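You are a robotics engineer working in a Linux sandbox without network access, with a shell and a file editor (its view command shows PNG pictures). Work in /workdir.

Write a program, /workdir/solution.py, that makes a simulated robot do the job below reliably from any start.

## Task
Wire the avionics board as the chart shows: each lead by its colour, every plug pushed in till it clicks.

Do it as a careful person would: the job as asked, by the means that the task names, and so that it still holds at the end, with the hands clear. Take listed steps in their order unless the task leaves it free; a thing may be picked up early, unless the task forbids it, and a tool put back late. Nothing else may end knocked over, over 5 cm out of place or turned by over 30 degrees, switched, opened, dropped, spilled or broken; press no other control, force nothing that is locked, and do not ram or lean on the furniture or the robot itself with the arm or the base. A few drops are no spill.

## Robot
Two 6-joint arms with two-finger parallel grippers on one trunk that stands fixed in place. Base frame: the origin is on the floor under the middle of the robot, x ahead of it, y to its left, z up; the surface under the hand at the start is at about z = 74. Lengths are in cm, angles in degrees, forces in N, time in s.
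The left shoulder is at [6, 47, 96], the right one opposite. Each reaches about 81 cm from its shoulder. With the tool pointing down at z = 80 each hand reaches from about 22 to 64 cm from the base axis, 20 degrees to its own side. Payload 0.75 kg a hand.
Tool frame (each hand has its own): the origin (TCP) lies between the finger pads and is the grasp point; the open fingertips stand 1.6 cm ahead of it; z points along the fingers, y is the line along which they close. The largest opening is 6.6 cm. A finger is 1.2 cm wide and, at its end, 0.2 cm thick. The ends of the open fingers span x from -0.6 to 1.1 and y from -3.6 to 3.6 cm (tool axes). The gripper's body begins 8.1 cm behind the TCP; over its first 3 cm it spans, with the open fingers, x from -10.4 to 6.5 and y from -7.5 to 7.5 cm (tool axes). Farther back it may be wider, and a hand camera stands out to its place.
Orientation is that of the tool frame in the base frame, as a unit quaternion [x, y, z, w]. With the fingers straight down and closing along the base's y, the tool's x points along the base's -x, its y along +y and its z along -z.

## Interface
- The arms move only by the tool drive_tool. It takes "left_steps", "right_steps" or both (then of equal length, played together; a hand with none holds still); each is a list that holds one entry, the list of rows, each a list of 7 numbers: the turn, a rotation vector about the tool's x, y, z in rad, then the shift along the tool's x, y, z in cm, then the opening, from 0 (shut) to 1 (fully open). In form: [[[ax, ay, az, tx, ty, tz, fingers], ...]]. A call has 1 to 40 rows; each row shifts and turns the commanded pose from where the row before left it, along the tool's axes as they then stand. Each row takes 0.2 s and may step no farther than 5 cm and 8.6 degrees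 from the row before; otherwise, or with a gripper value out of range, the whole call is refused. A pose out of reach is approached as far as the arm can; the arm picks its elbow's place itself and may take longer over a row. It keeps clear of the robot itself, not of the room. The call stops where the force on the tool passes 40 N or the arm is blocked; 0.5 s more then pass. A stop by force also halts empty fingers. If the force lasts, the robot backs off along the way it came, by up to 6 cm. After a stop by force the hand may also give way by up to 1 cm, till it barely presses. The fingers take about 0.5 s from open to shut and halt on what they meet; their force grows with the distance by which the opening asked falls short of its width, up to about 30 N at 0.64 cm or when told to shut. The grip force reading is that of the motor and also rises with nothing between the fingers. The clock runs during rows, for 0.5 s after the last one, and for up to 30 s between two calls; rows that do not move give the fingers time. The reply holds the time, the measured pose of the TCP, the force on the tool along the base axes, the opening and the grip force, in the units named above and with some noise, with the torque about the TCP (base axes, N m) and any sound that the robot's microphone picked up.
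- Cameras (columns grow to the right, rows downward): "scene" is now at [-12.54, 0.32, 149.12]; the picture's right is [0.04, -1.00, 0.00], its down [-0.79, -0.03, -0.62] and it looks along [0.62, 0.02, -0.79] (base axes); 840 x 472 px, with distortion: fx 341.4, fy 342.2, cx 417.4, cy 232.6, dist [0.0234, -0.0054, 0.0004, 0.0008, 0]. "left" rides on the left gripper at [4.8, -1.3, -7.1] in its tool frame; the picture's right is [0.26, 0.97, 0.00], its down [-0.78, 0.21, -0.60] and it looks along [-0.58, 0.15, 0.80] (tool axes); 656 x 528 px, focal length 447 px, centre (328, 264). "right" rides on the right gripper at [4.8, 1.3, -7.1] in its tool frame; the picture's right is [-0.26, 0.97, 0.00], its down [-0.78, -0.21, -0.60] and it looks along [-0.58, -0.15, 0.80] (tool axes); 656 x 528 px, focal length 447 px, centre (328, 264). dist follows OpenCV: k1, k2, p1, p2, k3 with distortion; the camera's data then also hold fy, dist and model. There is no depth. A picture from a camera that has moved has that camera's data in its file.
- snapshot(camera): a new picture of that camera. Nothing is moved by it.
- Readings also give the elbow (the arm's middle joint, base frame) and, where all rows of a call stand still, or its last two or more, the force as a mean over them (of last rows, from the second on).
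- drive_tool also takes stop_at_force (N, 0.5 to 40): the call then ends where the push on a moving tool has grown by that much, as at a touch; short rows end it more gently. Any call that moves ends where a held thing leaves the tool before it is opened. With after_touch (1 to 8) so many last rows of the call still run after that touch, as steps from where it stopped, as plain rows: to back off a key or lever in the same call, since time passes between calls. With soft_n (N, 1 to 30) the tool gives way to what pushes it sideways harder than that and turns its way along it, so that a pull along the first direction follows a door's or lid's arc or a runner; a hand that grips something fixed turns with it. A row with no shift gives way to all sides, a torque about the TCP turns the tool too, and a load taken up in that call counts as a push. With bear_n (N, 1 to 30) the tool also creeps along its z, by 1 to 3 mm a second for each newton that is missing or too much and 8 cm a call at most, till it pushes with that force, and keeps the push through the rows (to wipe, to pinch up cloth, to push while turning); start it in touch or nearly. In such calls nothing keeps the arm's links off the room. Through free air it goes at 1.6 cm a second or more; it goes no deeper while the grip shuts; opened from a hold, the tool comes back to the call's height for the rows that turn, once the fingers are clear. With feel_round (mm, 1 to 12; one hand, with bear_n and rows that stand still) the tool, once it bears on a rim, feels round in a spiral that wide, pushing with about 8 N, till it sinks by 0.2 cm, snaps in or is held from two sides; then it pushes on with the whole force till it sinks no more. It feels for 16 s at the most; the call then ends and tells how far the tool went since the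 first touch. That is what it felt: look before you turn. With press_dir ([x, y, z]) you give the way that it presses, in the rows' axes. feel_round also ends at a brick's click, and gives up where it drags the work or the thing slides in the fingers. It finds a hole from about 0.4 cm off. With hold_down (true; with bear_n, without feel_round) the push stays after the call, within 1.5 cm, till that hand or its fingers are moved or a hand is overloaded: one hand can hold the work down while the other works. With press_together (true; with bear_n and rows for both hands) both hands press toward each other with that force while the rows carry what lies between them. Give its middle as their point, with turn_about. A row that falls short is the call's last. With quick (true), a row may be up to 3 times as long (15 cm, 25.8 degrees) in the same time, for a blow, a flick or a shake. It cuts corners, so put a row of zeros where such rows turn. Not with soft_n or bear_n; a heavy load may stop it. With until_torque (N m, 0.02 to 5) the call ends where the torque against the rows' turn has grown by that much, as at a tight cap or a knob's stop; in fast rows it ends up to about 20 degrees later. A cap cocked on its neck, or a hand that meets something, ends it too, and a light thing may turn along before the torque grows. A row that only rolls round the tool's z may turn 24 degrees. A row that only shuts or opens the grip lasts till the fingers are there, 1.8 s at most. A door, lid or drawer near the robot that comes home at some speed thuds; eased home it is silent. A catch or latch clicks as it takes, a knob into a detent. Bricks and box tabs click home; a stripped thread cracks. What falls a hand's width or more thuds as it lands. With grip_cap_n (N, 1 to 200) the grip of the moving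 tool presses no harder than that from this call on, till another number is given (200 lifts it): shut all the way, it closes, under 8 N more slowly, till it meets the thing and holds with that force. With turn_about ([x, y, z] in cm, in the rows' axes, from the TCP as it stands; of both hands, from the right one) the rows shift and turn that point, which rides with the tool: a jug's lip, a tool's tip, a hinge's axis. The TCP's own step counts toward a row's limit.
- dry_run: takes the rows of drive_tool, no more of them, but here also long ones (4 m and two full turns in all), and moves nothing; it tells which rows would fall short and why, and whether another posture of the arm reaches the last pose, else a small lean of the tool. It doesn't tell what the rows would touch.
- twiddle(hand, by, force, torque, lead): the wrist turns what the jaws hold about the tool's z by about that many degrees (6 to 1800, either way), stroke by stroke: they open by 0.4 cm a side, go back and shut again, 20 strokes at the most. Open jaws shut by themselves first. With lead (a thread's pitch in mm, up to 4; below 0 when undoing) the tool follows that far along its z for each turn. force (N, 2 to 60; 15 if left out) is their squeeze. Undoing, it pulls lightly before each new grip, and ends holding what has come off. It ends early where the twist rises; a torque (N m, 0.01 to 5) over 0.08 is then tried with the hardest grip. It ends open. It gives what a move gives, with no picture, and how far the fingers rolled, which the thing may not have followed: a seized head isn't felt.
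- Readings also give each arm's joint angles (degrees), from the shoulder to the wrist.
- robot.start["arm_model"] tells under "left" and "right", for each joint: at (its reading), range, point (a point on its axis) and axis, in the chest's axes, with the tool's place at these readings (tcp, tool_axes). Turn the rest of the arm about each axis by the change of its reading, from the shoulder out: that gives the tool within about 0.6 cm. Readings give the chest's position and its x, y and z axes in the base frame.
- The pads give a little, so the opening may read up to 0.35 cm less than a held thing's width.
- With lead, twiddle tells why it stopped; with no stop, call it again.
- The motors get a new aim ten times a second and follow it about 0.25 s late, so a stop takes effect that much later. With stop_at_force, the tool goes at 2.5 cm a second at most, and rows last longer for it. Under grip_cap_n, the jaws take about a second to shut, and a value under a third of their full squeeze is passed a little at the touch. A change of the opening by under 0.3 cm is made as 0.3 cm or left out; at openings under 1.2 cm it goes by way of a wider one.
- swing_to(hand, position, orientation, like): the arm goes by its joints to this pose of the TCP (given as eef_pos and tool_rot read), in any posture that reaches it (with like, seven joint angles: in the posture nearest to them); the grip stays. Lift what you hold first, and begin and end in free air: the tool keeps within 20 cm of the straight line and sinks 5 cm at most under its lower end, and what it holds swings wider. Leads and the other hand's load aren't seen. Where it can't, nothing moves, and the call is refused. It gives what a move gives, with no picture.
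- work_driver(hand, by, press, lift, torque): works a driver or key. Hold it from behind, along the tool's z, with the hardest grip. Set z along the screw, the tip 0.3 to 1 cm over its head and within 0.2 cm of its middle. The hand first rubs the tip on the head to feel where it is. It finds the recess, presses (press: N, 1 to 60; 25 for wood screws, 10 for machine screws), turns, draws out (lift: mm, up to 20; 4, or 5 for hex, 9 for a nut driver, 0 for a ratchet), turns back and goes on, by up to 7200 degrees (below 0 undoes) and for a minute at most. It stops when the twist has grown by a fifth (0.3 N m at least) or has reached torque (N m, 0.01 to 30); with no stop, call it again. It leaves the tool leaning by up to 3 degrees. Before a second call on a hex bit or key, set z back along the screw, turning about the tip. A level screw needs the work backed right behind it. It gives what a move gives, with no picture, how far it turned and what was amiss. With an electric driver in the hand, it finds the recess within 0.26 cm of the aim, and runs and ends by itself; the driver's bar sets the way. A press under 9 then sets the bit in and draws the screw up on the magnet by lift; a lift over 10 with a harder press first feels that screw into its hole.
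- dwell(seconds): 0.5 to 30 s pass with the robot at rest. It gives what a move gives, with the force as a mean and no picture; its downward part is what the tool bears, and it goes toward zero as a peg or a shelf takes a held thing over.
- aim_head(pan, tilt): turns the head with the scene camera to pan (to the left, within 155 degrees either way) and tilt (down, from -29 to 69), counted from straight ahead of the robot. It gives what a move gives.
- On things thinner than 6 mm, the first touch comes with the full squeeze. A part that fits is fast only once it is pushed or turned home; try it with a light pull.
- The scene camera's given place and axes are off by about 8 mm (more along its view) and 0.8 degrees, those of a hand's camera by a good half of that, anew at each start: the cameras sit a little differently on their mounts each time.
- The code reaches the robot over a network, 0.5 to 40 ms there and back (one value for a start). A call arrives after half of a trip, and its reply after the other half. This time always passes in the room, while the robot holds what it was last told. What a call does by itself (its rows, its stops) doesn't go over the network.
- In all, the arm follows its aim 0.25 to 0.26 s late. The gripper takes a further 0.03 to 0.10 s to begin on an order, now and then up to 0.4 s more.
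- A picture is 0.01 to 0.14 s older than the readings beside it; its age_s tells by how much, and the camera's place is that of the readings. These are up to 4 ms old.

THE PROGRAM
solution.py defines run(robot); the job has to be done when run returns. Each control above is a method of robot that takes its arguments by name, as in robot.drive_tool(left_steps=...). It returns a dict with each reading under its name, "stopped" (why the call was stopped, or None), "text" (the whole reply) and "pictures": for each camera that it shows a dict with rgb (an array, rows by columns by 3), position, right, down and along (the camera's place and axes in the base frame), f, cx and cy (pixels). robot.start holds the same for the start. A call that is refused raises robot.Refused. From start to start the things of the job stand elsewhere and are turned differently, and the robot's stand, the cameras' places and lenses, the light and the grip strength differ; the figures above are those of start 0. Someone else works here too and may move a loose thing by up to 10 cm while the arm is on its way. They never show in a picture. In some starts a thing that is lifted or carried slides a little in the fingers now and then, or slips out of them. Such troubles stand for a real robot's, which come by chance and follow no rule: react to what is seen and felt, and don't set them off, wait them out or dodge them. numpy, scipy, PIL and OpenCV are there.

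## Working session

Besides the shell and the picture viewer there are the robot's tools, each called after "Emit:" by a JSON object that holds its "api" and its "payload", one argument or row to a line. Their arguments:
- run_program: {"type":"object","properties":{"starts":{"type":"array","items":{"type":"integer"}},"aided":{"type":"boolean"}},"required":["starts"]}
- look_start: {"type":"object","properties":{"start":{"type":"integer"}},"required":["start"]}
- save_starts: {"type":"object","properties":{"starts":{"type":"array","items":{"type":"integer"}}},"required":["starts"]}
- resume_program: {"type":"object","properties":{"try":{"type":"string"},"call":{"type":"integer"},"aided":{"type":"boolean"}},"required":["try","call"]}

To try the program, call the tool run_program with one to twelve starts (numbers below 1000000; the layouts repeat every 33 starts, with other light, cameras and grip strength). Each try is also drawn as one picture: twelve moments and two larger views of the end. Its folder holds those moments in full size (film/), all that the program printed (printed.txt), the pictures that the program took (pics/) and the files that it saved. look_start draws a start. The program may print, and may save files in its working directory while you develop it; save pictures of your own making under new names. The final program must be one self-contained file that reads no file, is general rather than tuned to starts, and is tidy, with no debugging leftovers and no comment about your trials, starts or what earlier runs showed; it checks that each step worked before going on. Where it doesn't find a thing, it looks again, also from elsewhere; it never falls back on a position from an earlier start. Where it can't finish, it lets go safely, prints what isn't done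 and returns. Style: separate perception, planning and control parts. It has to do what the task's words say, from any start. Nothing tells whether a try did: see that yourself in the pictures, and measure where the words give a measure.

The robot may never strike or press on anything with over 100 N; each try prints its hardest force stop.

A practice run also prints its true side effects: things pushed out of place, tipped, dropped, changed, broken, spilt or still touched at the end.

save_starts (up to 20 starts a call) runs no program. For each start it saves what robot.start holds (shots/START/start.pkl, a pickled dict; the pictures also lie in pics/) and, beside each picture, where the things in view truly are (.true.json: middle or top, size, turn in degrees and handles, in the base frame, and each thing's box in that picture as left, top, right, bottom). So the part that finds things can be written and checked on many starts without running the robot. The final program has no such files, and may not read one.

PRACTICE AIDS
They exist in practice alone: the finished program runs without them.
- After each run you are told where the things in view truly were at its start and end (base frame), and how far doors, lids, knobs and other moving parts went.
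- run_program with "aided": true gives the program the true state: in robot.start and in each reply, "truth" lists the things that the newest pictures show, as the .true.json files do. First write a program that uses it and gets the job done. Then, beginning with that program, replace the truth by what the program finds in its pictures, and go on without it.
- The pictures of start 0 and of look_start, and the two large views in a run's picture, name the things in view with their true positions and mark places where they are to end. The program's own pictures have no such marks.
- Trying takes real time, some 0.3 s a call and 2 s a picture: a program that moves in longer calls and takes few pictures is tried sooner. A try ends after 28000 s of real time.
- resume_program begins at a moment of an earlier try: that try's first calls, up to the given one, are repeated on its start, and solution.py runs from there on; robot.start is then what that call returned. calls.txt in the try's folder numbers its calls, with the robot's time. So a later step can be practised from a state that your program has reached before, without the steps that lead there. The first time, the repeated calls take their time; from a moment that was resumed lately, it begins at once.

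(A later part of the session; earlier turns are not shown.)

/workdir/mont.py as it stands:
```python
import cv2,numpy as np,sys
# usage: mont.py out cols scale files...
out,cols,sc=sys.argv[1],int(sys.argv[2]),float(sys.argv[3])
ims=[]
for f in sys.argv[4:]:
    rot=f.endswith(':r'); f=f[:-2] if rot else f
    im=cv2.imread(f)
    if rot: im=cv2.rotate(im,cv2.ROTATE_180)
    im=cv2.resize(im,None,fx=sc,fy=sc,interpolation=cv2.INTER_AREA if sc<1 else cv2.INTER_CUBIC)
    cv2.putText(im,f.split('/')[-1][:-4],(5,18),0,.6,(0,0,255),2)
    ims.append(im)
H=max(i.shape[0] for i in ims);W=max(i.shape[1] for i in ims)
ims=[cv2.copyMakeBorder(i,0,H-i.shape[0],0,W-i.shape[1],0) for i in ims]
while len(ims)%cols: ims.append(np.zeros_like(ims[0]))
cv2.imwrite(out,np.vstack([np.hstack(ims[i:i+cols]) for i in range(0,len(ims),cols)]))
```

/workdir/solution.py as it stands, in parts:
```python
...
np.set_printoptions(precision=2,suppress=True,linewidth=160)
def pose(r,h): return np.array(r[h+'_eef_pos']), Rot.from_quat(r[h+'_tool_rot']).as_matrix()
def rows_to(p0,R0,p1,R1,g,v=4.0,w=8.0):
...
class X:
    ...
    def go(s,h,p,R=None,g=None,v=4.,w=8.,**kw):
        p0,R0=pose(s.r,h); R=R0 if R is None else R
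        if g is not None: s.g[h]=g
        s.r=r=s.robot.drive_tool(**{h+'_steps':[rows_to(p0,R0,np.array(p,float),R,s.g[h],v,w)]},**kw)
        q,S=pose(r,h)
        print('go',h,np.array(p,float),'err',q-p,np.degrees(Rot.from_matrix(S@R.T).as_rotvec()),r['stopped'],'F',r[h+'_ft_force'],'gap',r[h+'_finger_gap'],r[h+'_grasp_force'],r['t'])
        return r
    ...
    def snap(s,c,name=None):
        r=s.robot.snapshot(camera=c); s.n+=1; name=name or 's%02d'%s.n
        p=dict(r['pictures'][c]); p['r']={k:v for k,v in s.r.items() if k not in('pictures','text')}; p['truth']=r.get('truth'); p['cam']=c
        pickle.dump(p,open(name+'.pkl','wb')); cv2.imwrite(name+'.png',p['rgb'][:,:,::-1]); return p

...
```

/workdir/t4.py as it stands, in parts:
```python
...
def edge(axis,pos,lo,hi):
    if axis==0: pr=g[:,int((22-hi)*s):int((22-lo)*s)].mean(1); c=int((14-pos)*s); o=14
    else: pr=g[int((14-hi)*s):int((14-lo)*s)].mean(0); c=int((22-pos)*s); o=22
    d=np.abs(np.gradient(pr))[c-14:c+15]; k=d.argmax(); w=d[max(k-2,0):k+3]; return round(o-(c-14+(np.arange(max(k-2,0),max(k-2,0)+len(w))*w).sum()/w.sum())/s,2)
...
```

Emit:
{"api": "run_program", "payload": {
  "starts": [17],
  "aided": true
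}}

```text
start 17: the program ran to its end; ended at 39 s after 48 calls; force stops 0; side effects: none; picture: runs/009_start17/film.png
truly, at the start (base frame, cm): yellow lead middle [49.0, 31.3, 74.3]; yellow plug middle [35.5, 27.9, 74.6], turned -78.0 degrees; yellow plug middle [62.8, 33.6, 74.6], turned -78.0 degrees; green lead middle [37.3, -26.2, 74.3]; green plug middle [23.7, -23.1, 74.6], turned -101.0 degrees; green plug middle [51.1, -28.3, 74.6], turned -101.0 degrees; orange lead middle [41.3, 41.1, 74.3]; orange plug middle [27.6, 38.3, 74.6], turned -81.0 degrees; orange plug middle [55.1, 42.7, 74.6], turned -81.0 degrees; blue lead middle [38.1, -33.8, 74.3]; blue plug middle [24.1, -33.4, 74.6], turned -89.0 degrees; blue plug middle [52.0, -33.1, 74.6], turned -89.0 degrees; white lead middle [38.4, 22.5, 74.3]; white plug middle [24.7, 22.6, 74.5], turned -94.0 degrees; white plug middle [52.1, 21.8, 74.5], turned -90.0 degrees; red lead middle [41.4, -44.5, 74.3]
truly, at the end (base frame, cm): yellow lead middle [49.0, 31.3, 74.3]; yellow plug middle [35.5, 27.9, 74.6], turned -78.0 degrees; green lead middle [37.3, -26.2, 74.3]; green plug middle [23.7, -23.1, 74.6], turned -101.0 degrees; green plug middle [51.1, -28.3, 74.6], turned -101.0 degrees; orange lead middle [41.3, 41.1, 74.3]; orange plug middle [27.6, 38.3, 74.6], turned -81.0 degrees; orange plug middle [55.1, 42.7, 74.6], turned -81.0 degrees; blue lead middle [38.1, -33.8, 74.3]; blue plug middle [24.1, -33.4, 74.6], turned -89.0 degrees; blue plug middle [52.0, -33.1, 74.6], turned -89.0 degrees; white lead middle [38.4, 22.5, 74.3]; white plug middle [24.7, 22.6, 74.5], turned -94.0 degrees; white plug middle [52.1, 21.8, 74.5], turned -90.0 degrees;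 red lead middle [41.4, -44.5, 74.3]; red plug middle [27.8, -46.5, 74.6], turned -79.0 degrees
 F [1.0, -2.4, 2.2] 6.61 13.0
   >> ['hardest press of base, trunk or arm so far: 36 N']
grip left 6.61 0.0
   >> ['hardest press of base, trunk or arm so far: 36 N']
grip left 4.0 0.0
   >> ['hardest press of base, trunk or arm so far: 36 N']
grip left 1.99 0.1
   >> ['hardest press of base, trunk or arm so far: 36 N']
grip left 0.0 17.4
   >> ['hardest press of base, trunk or arm so far: 36 N']
go left [ 30.  30. 100.] err [-0.24  0.14 -0.07] dq [-0.09 -0.95  1.09  0.21 -0.84 -0.37] F [-2.9, 1.0, -1.9] 6.55 19.1
   >> ['hardest press of base, trunk or arm so far: 36 N']
tgo right [ 29.8 -46.5  82.6] err [0.01 0.05 0.13] q [  5.  23. 115.  -4.  80.  -8.] F [-3.6, 0.1, 0.6] 20.9
   >> ['hardest press of base, trunk or arm so far: 36 N']
   >> ['hardest press of base, trunk or arm so far: 36 N']
   >> ['hardest press of base, trunk or arm so far: 36 N']
tgo right [ 27.8 -46.5  75.6] err [-0.25 -0.05 -0.11] q [  5.  32. 120.  -5.  66.  -7.] F [-1.7, 0.4, 0.0] 23.4
   >> ['hardest press of base, trunk or arm so far: 36 N']
   >> ['hardest press of base, trunk or arm so far: 36 N']
   >> ['hardest press of base, trunk or arm so far: 36 N']
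tgo right [ 27.8 -46.5  76.6] err [ 0.11 -0.02  0.07] q [  3.  12. 140.  -2.  36. -11.] F [2.2, 0.9, -3.3] 26.2
   >> ['hardest press of base, trunk or arm so far: 36 N']
tgo right [ 35.8 -38.5  86.6] err [-0.49  0.01 -0.09] q [15. 28. 96.  2. 94. -1.] F [-3.3, -2.0, 1.2] 27.6
   >> ['hardest press of base, trunk or arm so far: 36 N']
tgo left [26.7 22.6 82.5] err [-0.06 -0.21  0.19] q [ 36.  30. 102.  22.  83.  22.] F [-3.1, 2.6, 0.1] 29.2
   >> ['hardest press of base, trunk or arm so far: 36 N']
   >> ['hardest press of base, trunk or arm so far: 36 N']
   >> ['hardest press of base, trunk or arm so far: 36 N']
tgo left [24.7 22.6 75.5] err [-0.13 -0.01 -0.16] q [ 38.  38. 106.  24.  71.  18.] F [1.1, -2.4, 1.1] 31.6
   >> ['hardest press of base, trunk or arm so far: 36 N']
   >> ['hardest press of base, trunk or arm so far: 36 N']
tgo left [24.7 22.6 76.5] err [-0.02  0.06  0.05] q [ 47.  20. 124.  12.  42.  34.] F [2.5, -2.0, -2.2] 33.7
   >> ['hardest press of base, trunk or arm so far: 36 N']
   >> ['hardest press of base, trunk or arm so far: 36 N']
tgo left [24.7 22.6 77. ] err [ 0.02 -0.05 -0.04] q [ 50.  13. 137.   8.  20. -20.] F [2.4, -2.8, -2.0] 36.7
   >> ['hardest press of base, trunk or arm so far: 36 N']
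tgo left [32.7 30.6 88.5] err [-0.21 -0.19 -0.07] q [23. 24. 97. 14. 95. 15.] F [-3.7, 1.7, -0.4] 39.3
```

```bash
cd /workdir; P=runs/009_start17; head -16 $P/printed.txt | cut -c1-220; python3 mont.py v/m.png 4 .75 $P/fr10.png $P/fr3.png $P/fl0.png $P/red1.png $P/white1.png $P/white2.png $P/white3.png $P/white4.png
```

```text
go left [ 30.  25. 100.] err [ 0.02 -0.23  0.13] dq [ 0.08  0.32 -0.61  0.32  0.39  0.22] F [2.8, -2.5, 1.1] 6.61 1.8
   >> ['the right upper arm leant on something, up to 35 N', 'hardest press of base, trunk or arm so far: 35 N']
go right [ 30. -25. 112.] err [ 1.14 -0.7  -0.98] dq [-2.23  2.08 -0.37  0.84  0.94 -0.49] F [8.1, 8.7, -1.5] 6.61 4.3
   >> ['the right upper arm leant on something, up to 36 N', 'hardest press of base, trunk or arm so far: 36 N']
grip right 6.61 0.0
   >> ['the right upper arm leant on something, up to 33 N', 'hardest press of base, trunk or arm so far: 36 N']
grip right 4.0 0.0
   >> ['the right upper arm leant on something, up to 31 N', 'hardest press of base, trunk or arm so far: 36 N']
grip right 1.99 0.1
   >> ['the right upper arm leant on something, up to 33 N', 'hardest press of base, trunk or arm so far: 36 N']
grip right 0.0 17.6
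   >> ['the right upper arm leant on something, up to 33 N', 'hardest press of base, trunk or arm so far: 36 N']
go right [ 30. -30. 100.] err [-0.16 -0.06  0.08] dq [ 0.29 -0.48  0.33 -0.3  -0.06  0.24] F [-2.8, -2.2, -1.9] 6.61 10.4
   >> ['hardest press of base, trunk or arm so far: 36 N']
go left [ 30.  25. 112.] err [-0.22 -0.01  0.07] dq [ 0.4  -0.44  0.1   0.33  0.03  0.49] F [1.0, -2.4, 2.2] 6.61 13.0
   >> ['hardest press of base, trunk or arm so far: 36 N']
```

View /workdir/v/m.png

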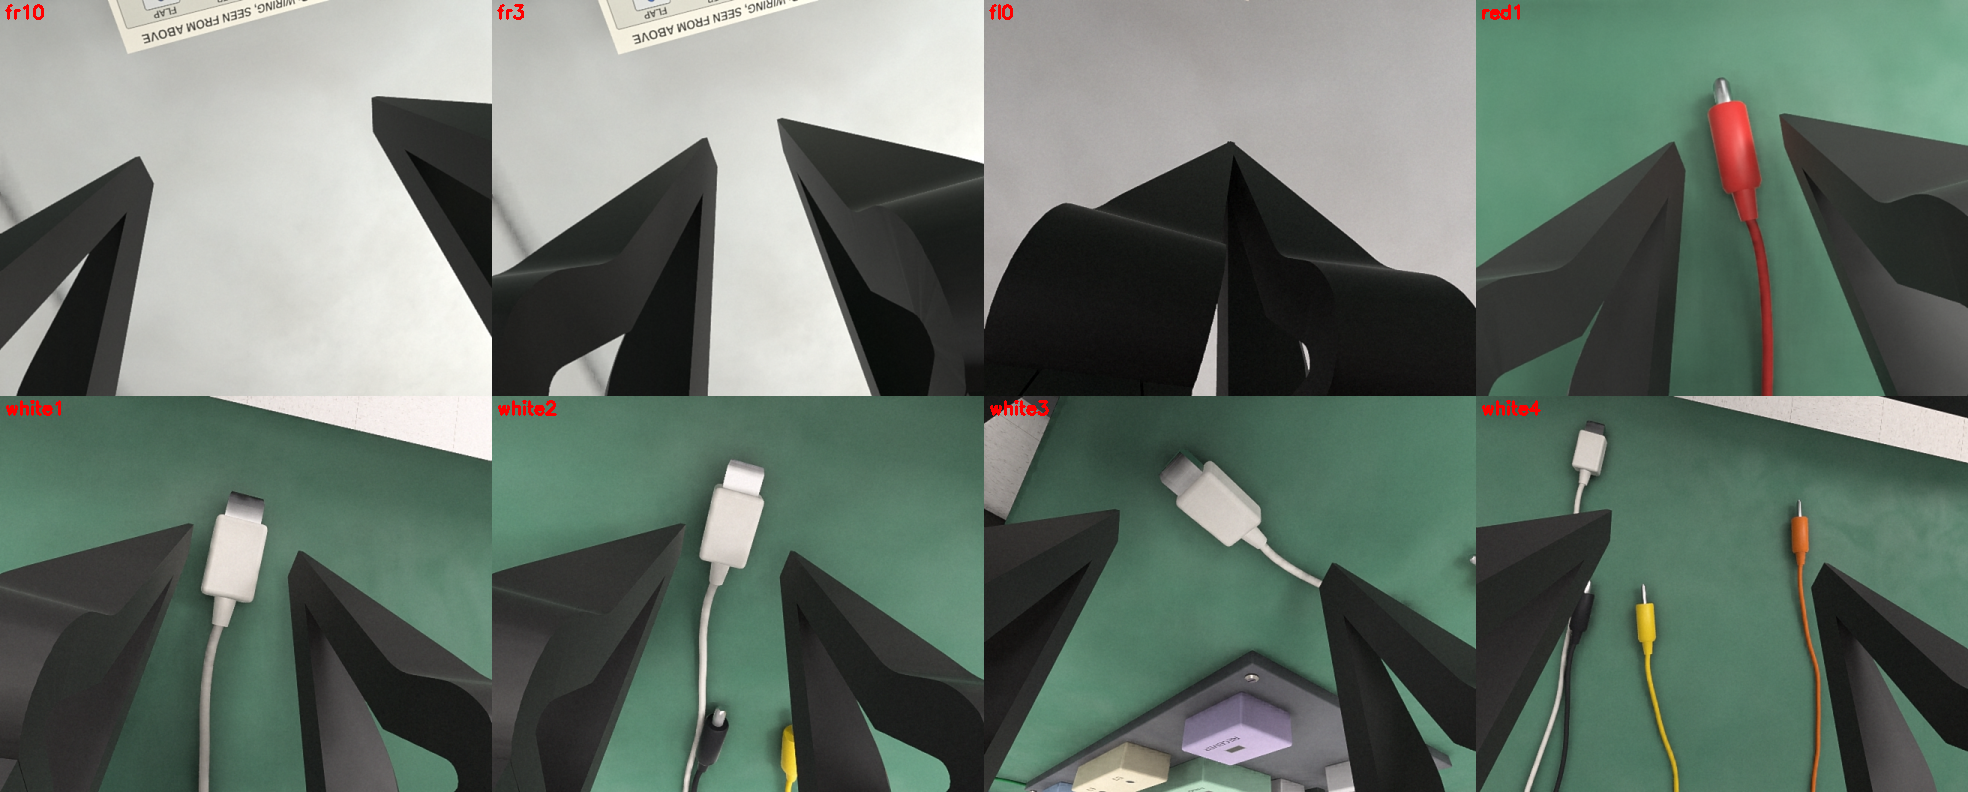

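```bash
cd /workdir
mkdir -p src; cat > src/a_geometry.py <<'E'

# =============================================================================
# Geometry (cm, radians unless a name says degrees; poses are 4 x 4 matrices)
# =============================================================================

UP = np.array([0.0, 0.0, 1.0])


def unit(v):
    return v / np.maximum(np.linalg.norm(v, axis=-1, keepdims=True), 1e-9)


def rotation(rotvec):
    return cv2.Rodrigues(np.asarray(rotvec, float))[0]


def rotvec_of(R):
    return Rotation.from_matrix(R).as_rotvec()


def pose(R=None, p=(0, 0, 0)):
    T = np.eye(4)
    if R is not None:
        T[:3, :3] = R
    T[:3, 3] = p
    return T


def inverse(T):
    return pose(T[:3, :3].T, -T[:3, :3].T @ T[:3, 3])


def carry(T, points):
    """Points given in frame T, in T's parent frame."""
    return np.asarray(points, float) @ T[:3, :3].T + T[:3, 3]


def nudged(T, twist):
    """T shifted by twist[:3] and turned by twist[3:], along its own axes."""
    return T @ pose(rotation(twist[3:6]), twist[:3])


def twist_between(A, B):
    D = inverse(A) @ B
    return np.r_[D[:3, 3], rotvec_of(D[:3, :3])]


def shifted(T, offset):
    return pose(T[:3, :3], T[:3, 3] + offset)


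def blend(A, B, share):
    return nudged(A, share * twist_between(A, B))


def heading(azimuth_deg):
    a = np.radians(azimuth_deg)
    return np.array([np.cos(a), np.sin(a), 0.0])


def azimuth_of(v):
    return np.degrees(np.arctan2(v[1], v[0]))


def angle_between(a, b):
    return np.degrees(np.arccos(np.clip(unit(a) @ unit(b), -1, 1)))


def frame_along(z, y_hint):
    """Axes with the given z, and y as near to the hint as may be."""
    z = unit(np.asarray(z, float))
    x = unit(np.cross(y_hint, z))
    return np.column_stack([x, np.cross(z, x), z])


def tool_axes(azimuth_deg, tilt_deg):
    """Fingers down and closing across the azimuth, their tips swung towards it by the tilt."""
    t = np.radians(tilt_deg)
    return frame_along(heading(azimuth_deg) * np.sin(t) - UP * np.cos(t), heading(azimuth_deg + 90))


def spread(shift, turn_deg):
    """Covariance of a twist from standard deviations (one or three of each)."""
    return np.diag(np.r_[np.broadcast_to(shift, 3), np.radians(np.broadcast_to(turn_deg, 3))] ** 2)


class Chain:
    """The six moving joints of an arm."""

    def __init__(self, model, chest):
        self.moving = [i for i, (low, high) in enumerate(model["range"]) if high > low]
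        self.zero = np.radians(model["at"])[self.moving]
        self.limits = np.radians(model["range"])[self.moving]
        self.points = carry(chest, np.array(model["point"])[self.moving])
        self.axes = unit(np.array(model["axis"])[self.moving] @ chest[:3, :3].T)
        axes = Rotation.from_matrix(np.transpose(model["tool_axes"])).as_matrix()
        self.tool = chest @ pose(axes, model["tcp"])
        self.shoulder = self.points[1]

    def links(self, q):
        """Tool pose, and each joint's point and axis."""
        R, t = np.eye(3), np.zeros(3)
        points, axes = np.empty((6, 3)), np.empty((6, 3))
        for i, turn in enumerate(q - self.zero):
            points[i], axes[i] = R @ self.points[i] + t, R @ self.axes[i]
            R = R @ rotation(self.axes[i] * turn)
            t = points[i] - R @ self.points[i]
        return pose(R, t) @ self.tool, points, axes

    def forward(self, q):
        return self.links(q)[0]

    def jacobian(self, q):
        """Tool pose, and the tool's twist in base axes for each joint."""
        T, points, axes = self.links(q)
        return T, np.vstack([np.cross(axes, T[:3, 3] - points).T, axes.T])

    def solve(self, goal, q):
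        """Joint angles for a tool pose, near q; and by how much they miss it."""
        q, weight = np.array(q), np.array([1, 1, 1, 20, 20, 20.0])
        for _ in range(20):
            T, J = self.jacobian(q)
            miss = weight * np.r_[goal[:3, 3] - T[:3, 3], rotvec_of(goal[:3, :3] @ T[:3, :3].T)]
            if np.abs(miss).max() < 2e-3:
                break
            J = J * weight[:, None]
            step = np.linalg.solve(J.T @ J + 0.05 * np.eye(6), J.T @ miss)
            q += step * min(1.0, 0.4 / np.abs(step).max())
        return q, np.linalg.norm(miss)
E
cat > src/c_picture.py <<'E'

# =============================================================================
# Perception: pictures and outlines
# =============================================================================

def ramp(x, low, high):
    """0 at low, 1 at high, linear between."""
    return np.clip((x - low) / (high - low), 0, 1)


class Picture:
    """A colour-balanced picture with its lens and its camera's best known pose."""

    def __init__(self, data, gains=(1, 1, 1)):
        rgb = data["rgb"].astype(np.float32) * np.float32(gains)
        self.focal = float(data["f"])
        self.centre = np.array([data["cx"], data["cy"]]) - 0.5
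        if "dist" in data:
            lens = np.array([[self.focal, 0, data["cx"]], [0, data.get("fy", self.focal), data["cy"]], [0, 0, 1]])
            ideal = np.array([[self.focal, 0, data["cx"]], [0, self.focal, data["cy"]], [0, 0, 1]])
            rgb = cv2.undistort(rgb, lens, np.array(data["dist"], float), None, ideal)
        self.rgb = cv2.GaussianBlur(rgb, (0, 0), 0.7)
        self.size = np.array(rgb.shape[1::-1])
        axes = np.column_stack([data["right"], data["down"], data["along"]])
        self.pose = pose(Rotation.from_matrix(axes).as_matrix(), data["position"])
        self.hidden = np.zeros(rgb.shape[:2], np.uint8)

    def pixels(self, seen):
        """Pixels of points in the camera's frame."""
        return self.focal * seen[..., :2] / np.maximum(seen[..., 2:], 0.5) + self.centre

    def project(self, points):
        return self.pixels(carry(inverse(self.pose), points))

    def rays(self, pixels):
        flat = (np.asarray(pixels, float) - self.centre) / self.focal
        return unit(np.concatenate([flat, np.ones_like(flat[..., :1])], -1)) @ self.pose[:3, :3].T

    def on_level(self, pixels, z):
        """Where the pixels' rays meet a level plane."""
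        rays, eye = self.rays(pixels), self.pose[:3, 3]
        return eye + rays * (z - eye[2]) / np.minimum(rays[..., 2:], -1e-3)

    def shows(self, pixels, margin=3):
        inside = ((pixels > margin) & (pixels < self.size - 1 - margin)).all(-1)
        return inside & (lookup(self.hidden, pixels) == 0)

    def slopes(self, T, points):
        """Pixels of an object's points, and their change with a twist of its pose T in the camera's frame."""
        seen = carry(T, points)
        depth = np.maximum(seen[:, 2], 0.5)
        lens = np.zeros((len(seen), 2, 3))
        lens[:, 0, 0] = lens[:, 1, 1] = 1
        lens[:, :, 2] = -seen[:, :2] / depth[:, None]
        shift = self.focal / depth[:, None, None] * lens @ T[:3, :3]
        return self.pixels(seen), np.concatenate([shift, np.cross(points[:, None], shift)], 2)


def lookup(image, pixels):
    """Nearest pixels' values."""
    at = np.rint(pixels).astype(np.int32)
    return image[np.clip(at[..., 1], 0, image.shape[0] - 1), np.clip(at[..., 0], 0, image.shape[1] - 1)]


def sample(image, grid):
    """Interpolated values on a two-dimensional grid of pixels."""
    return cv2.remap(image, grid.astype(np.float32), None, cv2.INTER_LINEAR, borderMode=cv2.BORDER_REPLICATE)


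def outline(picture, parts, T, count=110):
    """Points on the common outline of convex parts: place on the object, outward normal in the picture, part."""
    rings = []
    for corners in parts:
        pixels = picture.pixels(carry(T, corners))
        order = cv2.convexHull(pixels.astype(np.float32), returnPoints=False).ravel()
        sides = np.roll(pixels[order], -1, 0) - pixels[order]
        normals = unit(sides[:, ::-1] * [1, -1])
        rings.append((corners[order], pixels[order], normals, np.linalg.norm(sides, axis=1)))
    step = max(2.0, sum(ring[3].sum() for ring in rings) / count)
    found = []
    for i, (corners, pixels, normals, lengths) in enumerate(rings):
        ends = np.cumsum(lengths)
        along = np.arange(step / 2, ends[-1], step)
        side = np.searchsorted(ends, along)
        share = 1 - (ends[side] - along) / lengths[side]
        points = corners[side] + share[:, None] * (np.roll(corners, -1, 0) - corners)[side]
        at = picture.pixels(carry(T, points))
        free = np.ones(len(at), bool)
        for j, (_, other, other_normals, _) in enumerate(rings):
            if j != i:
                free &= np.einsum("pkd,kd->pk", at[:, None] - other, other_normals).max(1) > 1.5
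        found.append((points[free], normals[side][free], np.full(free.sum(), i)))
    return [np.concatenate(column) for column in zip(*found)]


def find_edges(picture, pixels, normals, reach, belongs):
    """Offset of the likeliest colour step along each normal, and how clear it is (0 to 1).

    belongs(inner, outer) rates the colours on the two sides of each step.
    """
    offsets = np.arange(-reach - 3, reach + 3.01, 0.5)
    grid = pixels[:, None] + offsets[None, :, None] * normals[:, None]
    aside = 1.2 * (normals[:, ::-1] * [1, -1])[:, None]
    colours = sum(sample(picture.rgb, grid + k * aside) for k in (-1, 0, 1)) / 3
    inner, outer, offsets = colours[:, 2:-10], colours[:, 10:-2], offsets[6:-6]
    across = outer - inner
    contrast = np.linalg.norm(across, axis=2)
    slope = np.einsum("psc,psc->ps", colours[:, 7:-5] - colours[:, 5:-7], across) / (contrast + 1e-3)
    rating = belongs(inner, outer)
    peak = np.zeros_like(slope, bool)
    peak[:, 1:-1] = (slope[:, 1:-1] >= slope[:, :-2]) & (slope[:, 1:-1] > slope[:, 2:])
    score = peak * np.sqrt(np.maximum(slope, 0)) * rating * np.exp(-0.7 * (offsets / reach) ** 2)
    rows, best = np.arange(len(pixels)), np.clip(score.argmax(1), 1, len(offsets) - 2)
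    before, at, after = (slope[rows, best + k] for k in (-1, 0, 1))
    fine = np.clip(0.25 * (after - before) / np.maximum(2 * at - before - after, 1e-3), -0.3, 0.3)
    clear = (score[rows, best] > 0) * ramp(contrast[rows, best], 7, 25) * ramp(rating[rows, best], 0.1, 0.5)
    return offsets[best] + fine, clear


def fit_outline(picture, parts, prior, covariance, belongs, reaches, start=None, usable=None):
    """Pose in the camera's frame that lays an object's outline on the picture's edges.

    Gives the pose, its covariance, and the share of each part's visible outline that lies on an edge.
    """
    T, bias = prior if start is None else start, 0.0
    pull = np.zeros((7, 7))
    pull[:6, :6], pull[6, 6] = np.linalg.inv(covariance), 1 / 0.4 ** 2
    for reach in reaches:
        points, normals, part = outline(picture, parts, T)
        pixels = picture.pixels(carry(T, points))
        keep = picture.shows(pixels) & (True if usable is None else usable(points))
        if keep.sum() < 8:
            return T, covariance, np.zeros(len(parts))
        points, normals, part, pixels = points[keep], normals[keep], part[keep], pixels[keep]
        offsets, clear = find_edges(picture, pixels, normals, reach, lambda a, b: belongs(a, b, part[:, None]))
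        edges = np.sum(pixels * normals, 1) + offsets
        for tolerance in np.maximum(reach * np.array([0.7, 0.4, 0.25, 0.2]), 0.7):
            pixels, slopes = picture.slopes(T, points)
            misses = edges - np.sum(pixels * normals, 1) - bias
            J = np.c_[np.einsum("pd,pdk->pk", normals, slopes), np.ones(len(misses))]
            weights = clear / (1 + (misses / tolerance) ** 2) ** 2 / (1.5 * tolerance) ** 2
            information = J.T * weights @ J + pull
            step = np.linalg.solve(information, J.T @ (weights * misses) + pull @ np.r_[twist_between(T, prior), -bias])
            T, bias = nudged(T, step), bias + step[6]
    agrees = clear * (np.abs(misses) < 1.5)
    support = np.array([agrees[part == i].sum() / max(3, np.sum(part == i)) for i in range(len(parts))])
    return T, np.linalg.inv(information)[:6, :6], support
E
cat > dev.py <<'E'
import pickle,glob,json,sys,os,time
import numpy as np, cv2
from scipy.spatial.transform import Rotation
np.set_printoptions(precision=2,suppress=True,linewidth=160)
def load(f): return pickle.load(open(f,'rb'))
def draw_outline(im,pic,parts,T,col=(0,0,255),s=1):
    P,N,k=outline(pic,parts,T,300)
    for u in pic.pixels(carry(T,P)):
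        if np.abs(u).max()<3000: cv2.circle(im,tuple(int(a) for a in (u+.5)*s*16-8),8,col,-1,cv2.LINE_AA,4)
for f in sorted(glob.glob('/workdir/src/[a-y]_*.py')): exec(compile(open(f).read(),f,'exec'))
E
cat > t8.py <<'E'
exec(open('dev.py').read())
from scipy.optimize import least_squares
def mount(p,h):
    r=p['r']; T=pose(Rotation.from_quat(r[h+'_tool_rot']).as_matrix(),r[h+'_eef_pos']); return inverse(T)@Picture(p).pose
def fingers(s,g):
    out=[]
    for sg in (1,-1):
        o=s[9]*sg
        V=[(x+o,sg*(g/2+y),z) for z,xs,ys in((s[10],s[0:2],(s[7],s[7]+s[2])),(-2,s[3:5],(s[8],s[8]+s[5]))) for x in xs for y in ys]
        V=np.array(V); V[7,1]+=sg*s[6]; out.append(V)
    return out
s=np.array([-0.2,0.7,.12,-1.6,1.7,1.6,0,0,.1,0,1.6])
data=[]
for f in sorted(glob.glob('runs/009_start17/f[lr]*.pkl')):
    p=load(f);h=p['cam'];g=p['r'][h+'_finger_gap']
    if g>1: data.append((Picture(p),'17'+h,mount(p,h),g))
for k in range(33):
    if k==17: continue
    d=load(f'shots/{k}/start.pkl')
    for h in('left','right'):
        p=d['pictures'][h];p['r']=d; data.append((Picture(p),f'{k}{h}',mount(p,h),d[h+'_finger_gap']))
print(data[0][2],data[4][2])
keys=sorted(set(d[1] for d in data)); off={k:np.zeros(6) for k in keys}
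def bel(a,b,k): return ramp(a.max(-1),105,75)*ramp(b.mean(-1)-a.mean(-1),5,25)
use=lambda P:P[:,2]>-1.3
sig=np.r_[[.25]*3,[np.radians(.3)]*3]
for it in range(5):
    obs=[]
    for pic,key,M,g in data:
        parts=fingers(s,g);T0=inverse(M)
        T,C,sup=fit_outline(pic,parts,T0,spread(.3,.2),bel,(40,25,14,8,5),usable=use)
        if sup.min()<(.0 if it<2 else .6): continue
        P,N,k=outline(pic,parts,T,160);u=pic.pixels(carry(T,P));m=use(P)&pic.shows(u);P,N,k,u=P[m],N[m],k[m],u[m]
        o,c=find_edges(pic,u,N,14 if it<2 else 5,lambda a,b:bel(a,b,0)); m=c>.5
        W=np.zeros((m.sum(),8))
        for i,(q,j) in enumerate(zip(P[m],k[m])):
            V=parts[j];best=(9,)
            for a in range(8):
                for b in range(a):
                    t=np.clip((q-V[a])@(V[b]-V[a])/((V[b]-V[a])**2).sum(),0,1);e=np.linalg.norm(V[a]+t*(V[b]-V[a])-q)
                    if e<best[0]: best=(e,a,b,t)
            W[i,best[1]]=1-best[3];W[i,best[2]]=best[3]
        obs.append((pic,key,M,g,W,k[m],N[m],(u*N).sum(1)[m]+o[m],sup)); off[key]=twist_between(M,inverse(T))
    ks=sorted(set(o[1] for o in obs)); x=np.r_[s,np.concatenate([off[k] for k in ks])]
    def res(x):
        r=[]
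        for pic,key,M,g,W,k,N,e,sup in obs:
            i=ks.index(key);V=np.array(fingers(x[:11],g)); P=np.einsum('pv,pvd->pd',W,V[k])
            r.append(((pic.pixels(carry(inverse(nudged(M,x[11+6*i:17+6*i])),P))*N).sum(1)-e)*(1 if key[:2]=='17' else .4))
        return np.concatenate(r+[(x[11:].reshape(-1,6)/sig).ravel()*.3,(x[:11]-s)*1])
    sol=least_squares(res,x,loss='soft_l1',max_nfev=8,x_scale='jac'); s=sol.x[:11]; O=sol.x[11:].reshape(-1,6)
    print(it,len(obs),s,np.median(np.abs(sol.fun)),O.mean(0),O.std(0),np.median([o[-1] for o in obs],0))
print({k:O[ks.index(k)] for k in ks if k[:2]=='17'})
ims=[]
for pic,key,M,g,*_ in obs[:7]+obs[-1:]:
    im=pic.rgb[:,:,::-1].clip(0,255).astype('u1').copy(); draw_outline(im,pic,fingers(s,g),inverse(nudged(M,O[ks.index(key)]))); ims.append(im[60:400])
cv2.imwrite('v/m.png',np.vstack([np.hstack(ims[0:6:2]),np.hstack(ims[-3:])]))
E
time python3 t8.py
```

```text
[[ 0.26 -0.78 -0.58  4.83]
 [ 0.97  0.21  0.15 -1.32]
 [ 0.   -0.6   0.8  -7.1 ]
 [ 0.    0.    0.    1.  ]] [[-0.26 -0.78 -0.58  4.8 ]
 [ 0.97 -0.2  -0.15  1.29]
 [ 0.   -0.6   0.8  -7.11]
 [ 0.    0.    0.    1.  ]]
0 70 [-0.24  0.75  0.27 -1.54  1.53  1.53 -0.07  0.01  0.37  0.    1.73] 0.12097339343333147 [-0.02  0.02 -0.08 -0.   -0.    0.  ] [0.26 0.24 0.32 0.01 0.   0.01] [0.29 0.28]
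1 70 [-0.23  0.76  0.22 -1.54  1.52  1.54 -0.06  0.01  0.37 -0.    1.74] 0.08179044981671951 [-0.02 -0.01  0.02 -0.    0.    0.  ] [0.28 0.26 0.4  0.   0.   0.01] [0.96 0.97]
2 58 [-0.22  0.78  0.19 -1.56  1.48  1.58 -0.02  0.01  0.38  0.    1.71] 0.051192634006804384 [-0.05 -0.01  0.02 -0.    0.   -0.  ] [0.27 0.26 0.37 0.   0.   0.  ] [0.97 1.  ]
3 58 [-0.23  0.78  0.19 -1.56  1.48  1.58 -0.02  0.01  0.38  0.    1.71] 0.05225755925818021 [-0.05 -0.01  0.02 -0.    0.   -0.  ] [0.27 0.26 0.37 0.   0.   0.  ] [1. 1.]
4 58 [-0.23  0.78  0.19 -1.56  1.48  1.58 -0.02  0.01  0.38  0.    1.71] 0.052441910079141965 [-0.05 -0.01  0.02 -0.    0.   -0.  ] [0.27 0.26 0.37 0.   0.   0.  ] [1. 1.]
{'17left': array([ 0.18, -0.17, -0.45, -0.  ,  0.  , -0.  ]), '17right': array([-0.32,  0.05,  0.3 ,  0.  ,  0.  ,  0.01])}
real	2m43.534s
user	2m51.305s
sys	0m1.844s
```

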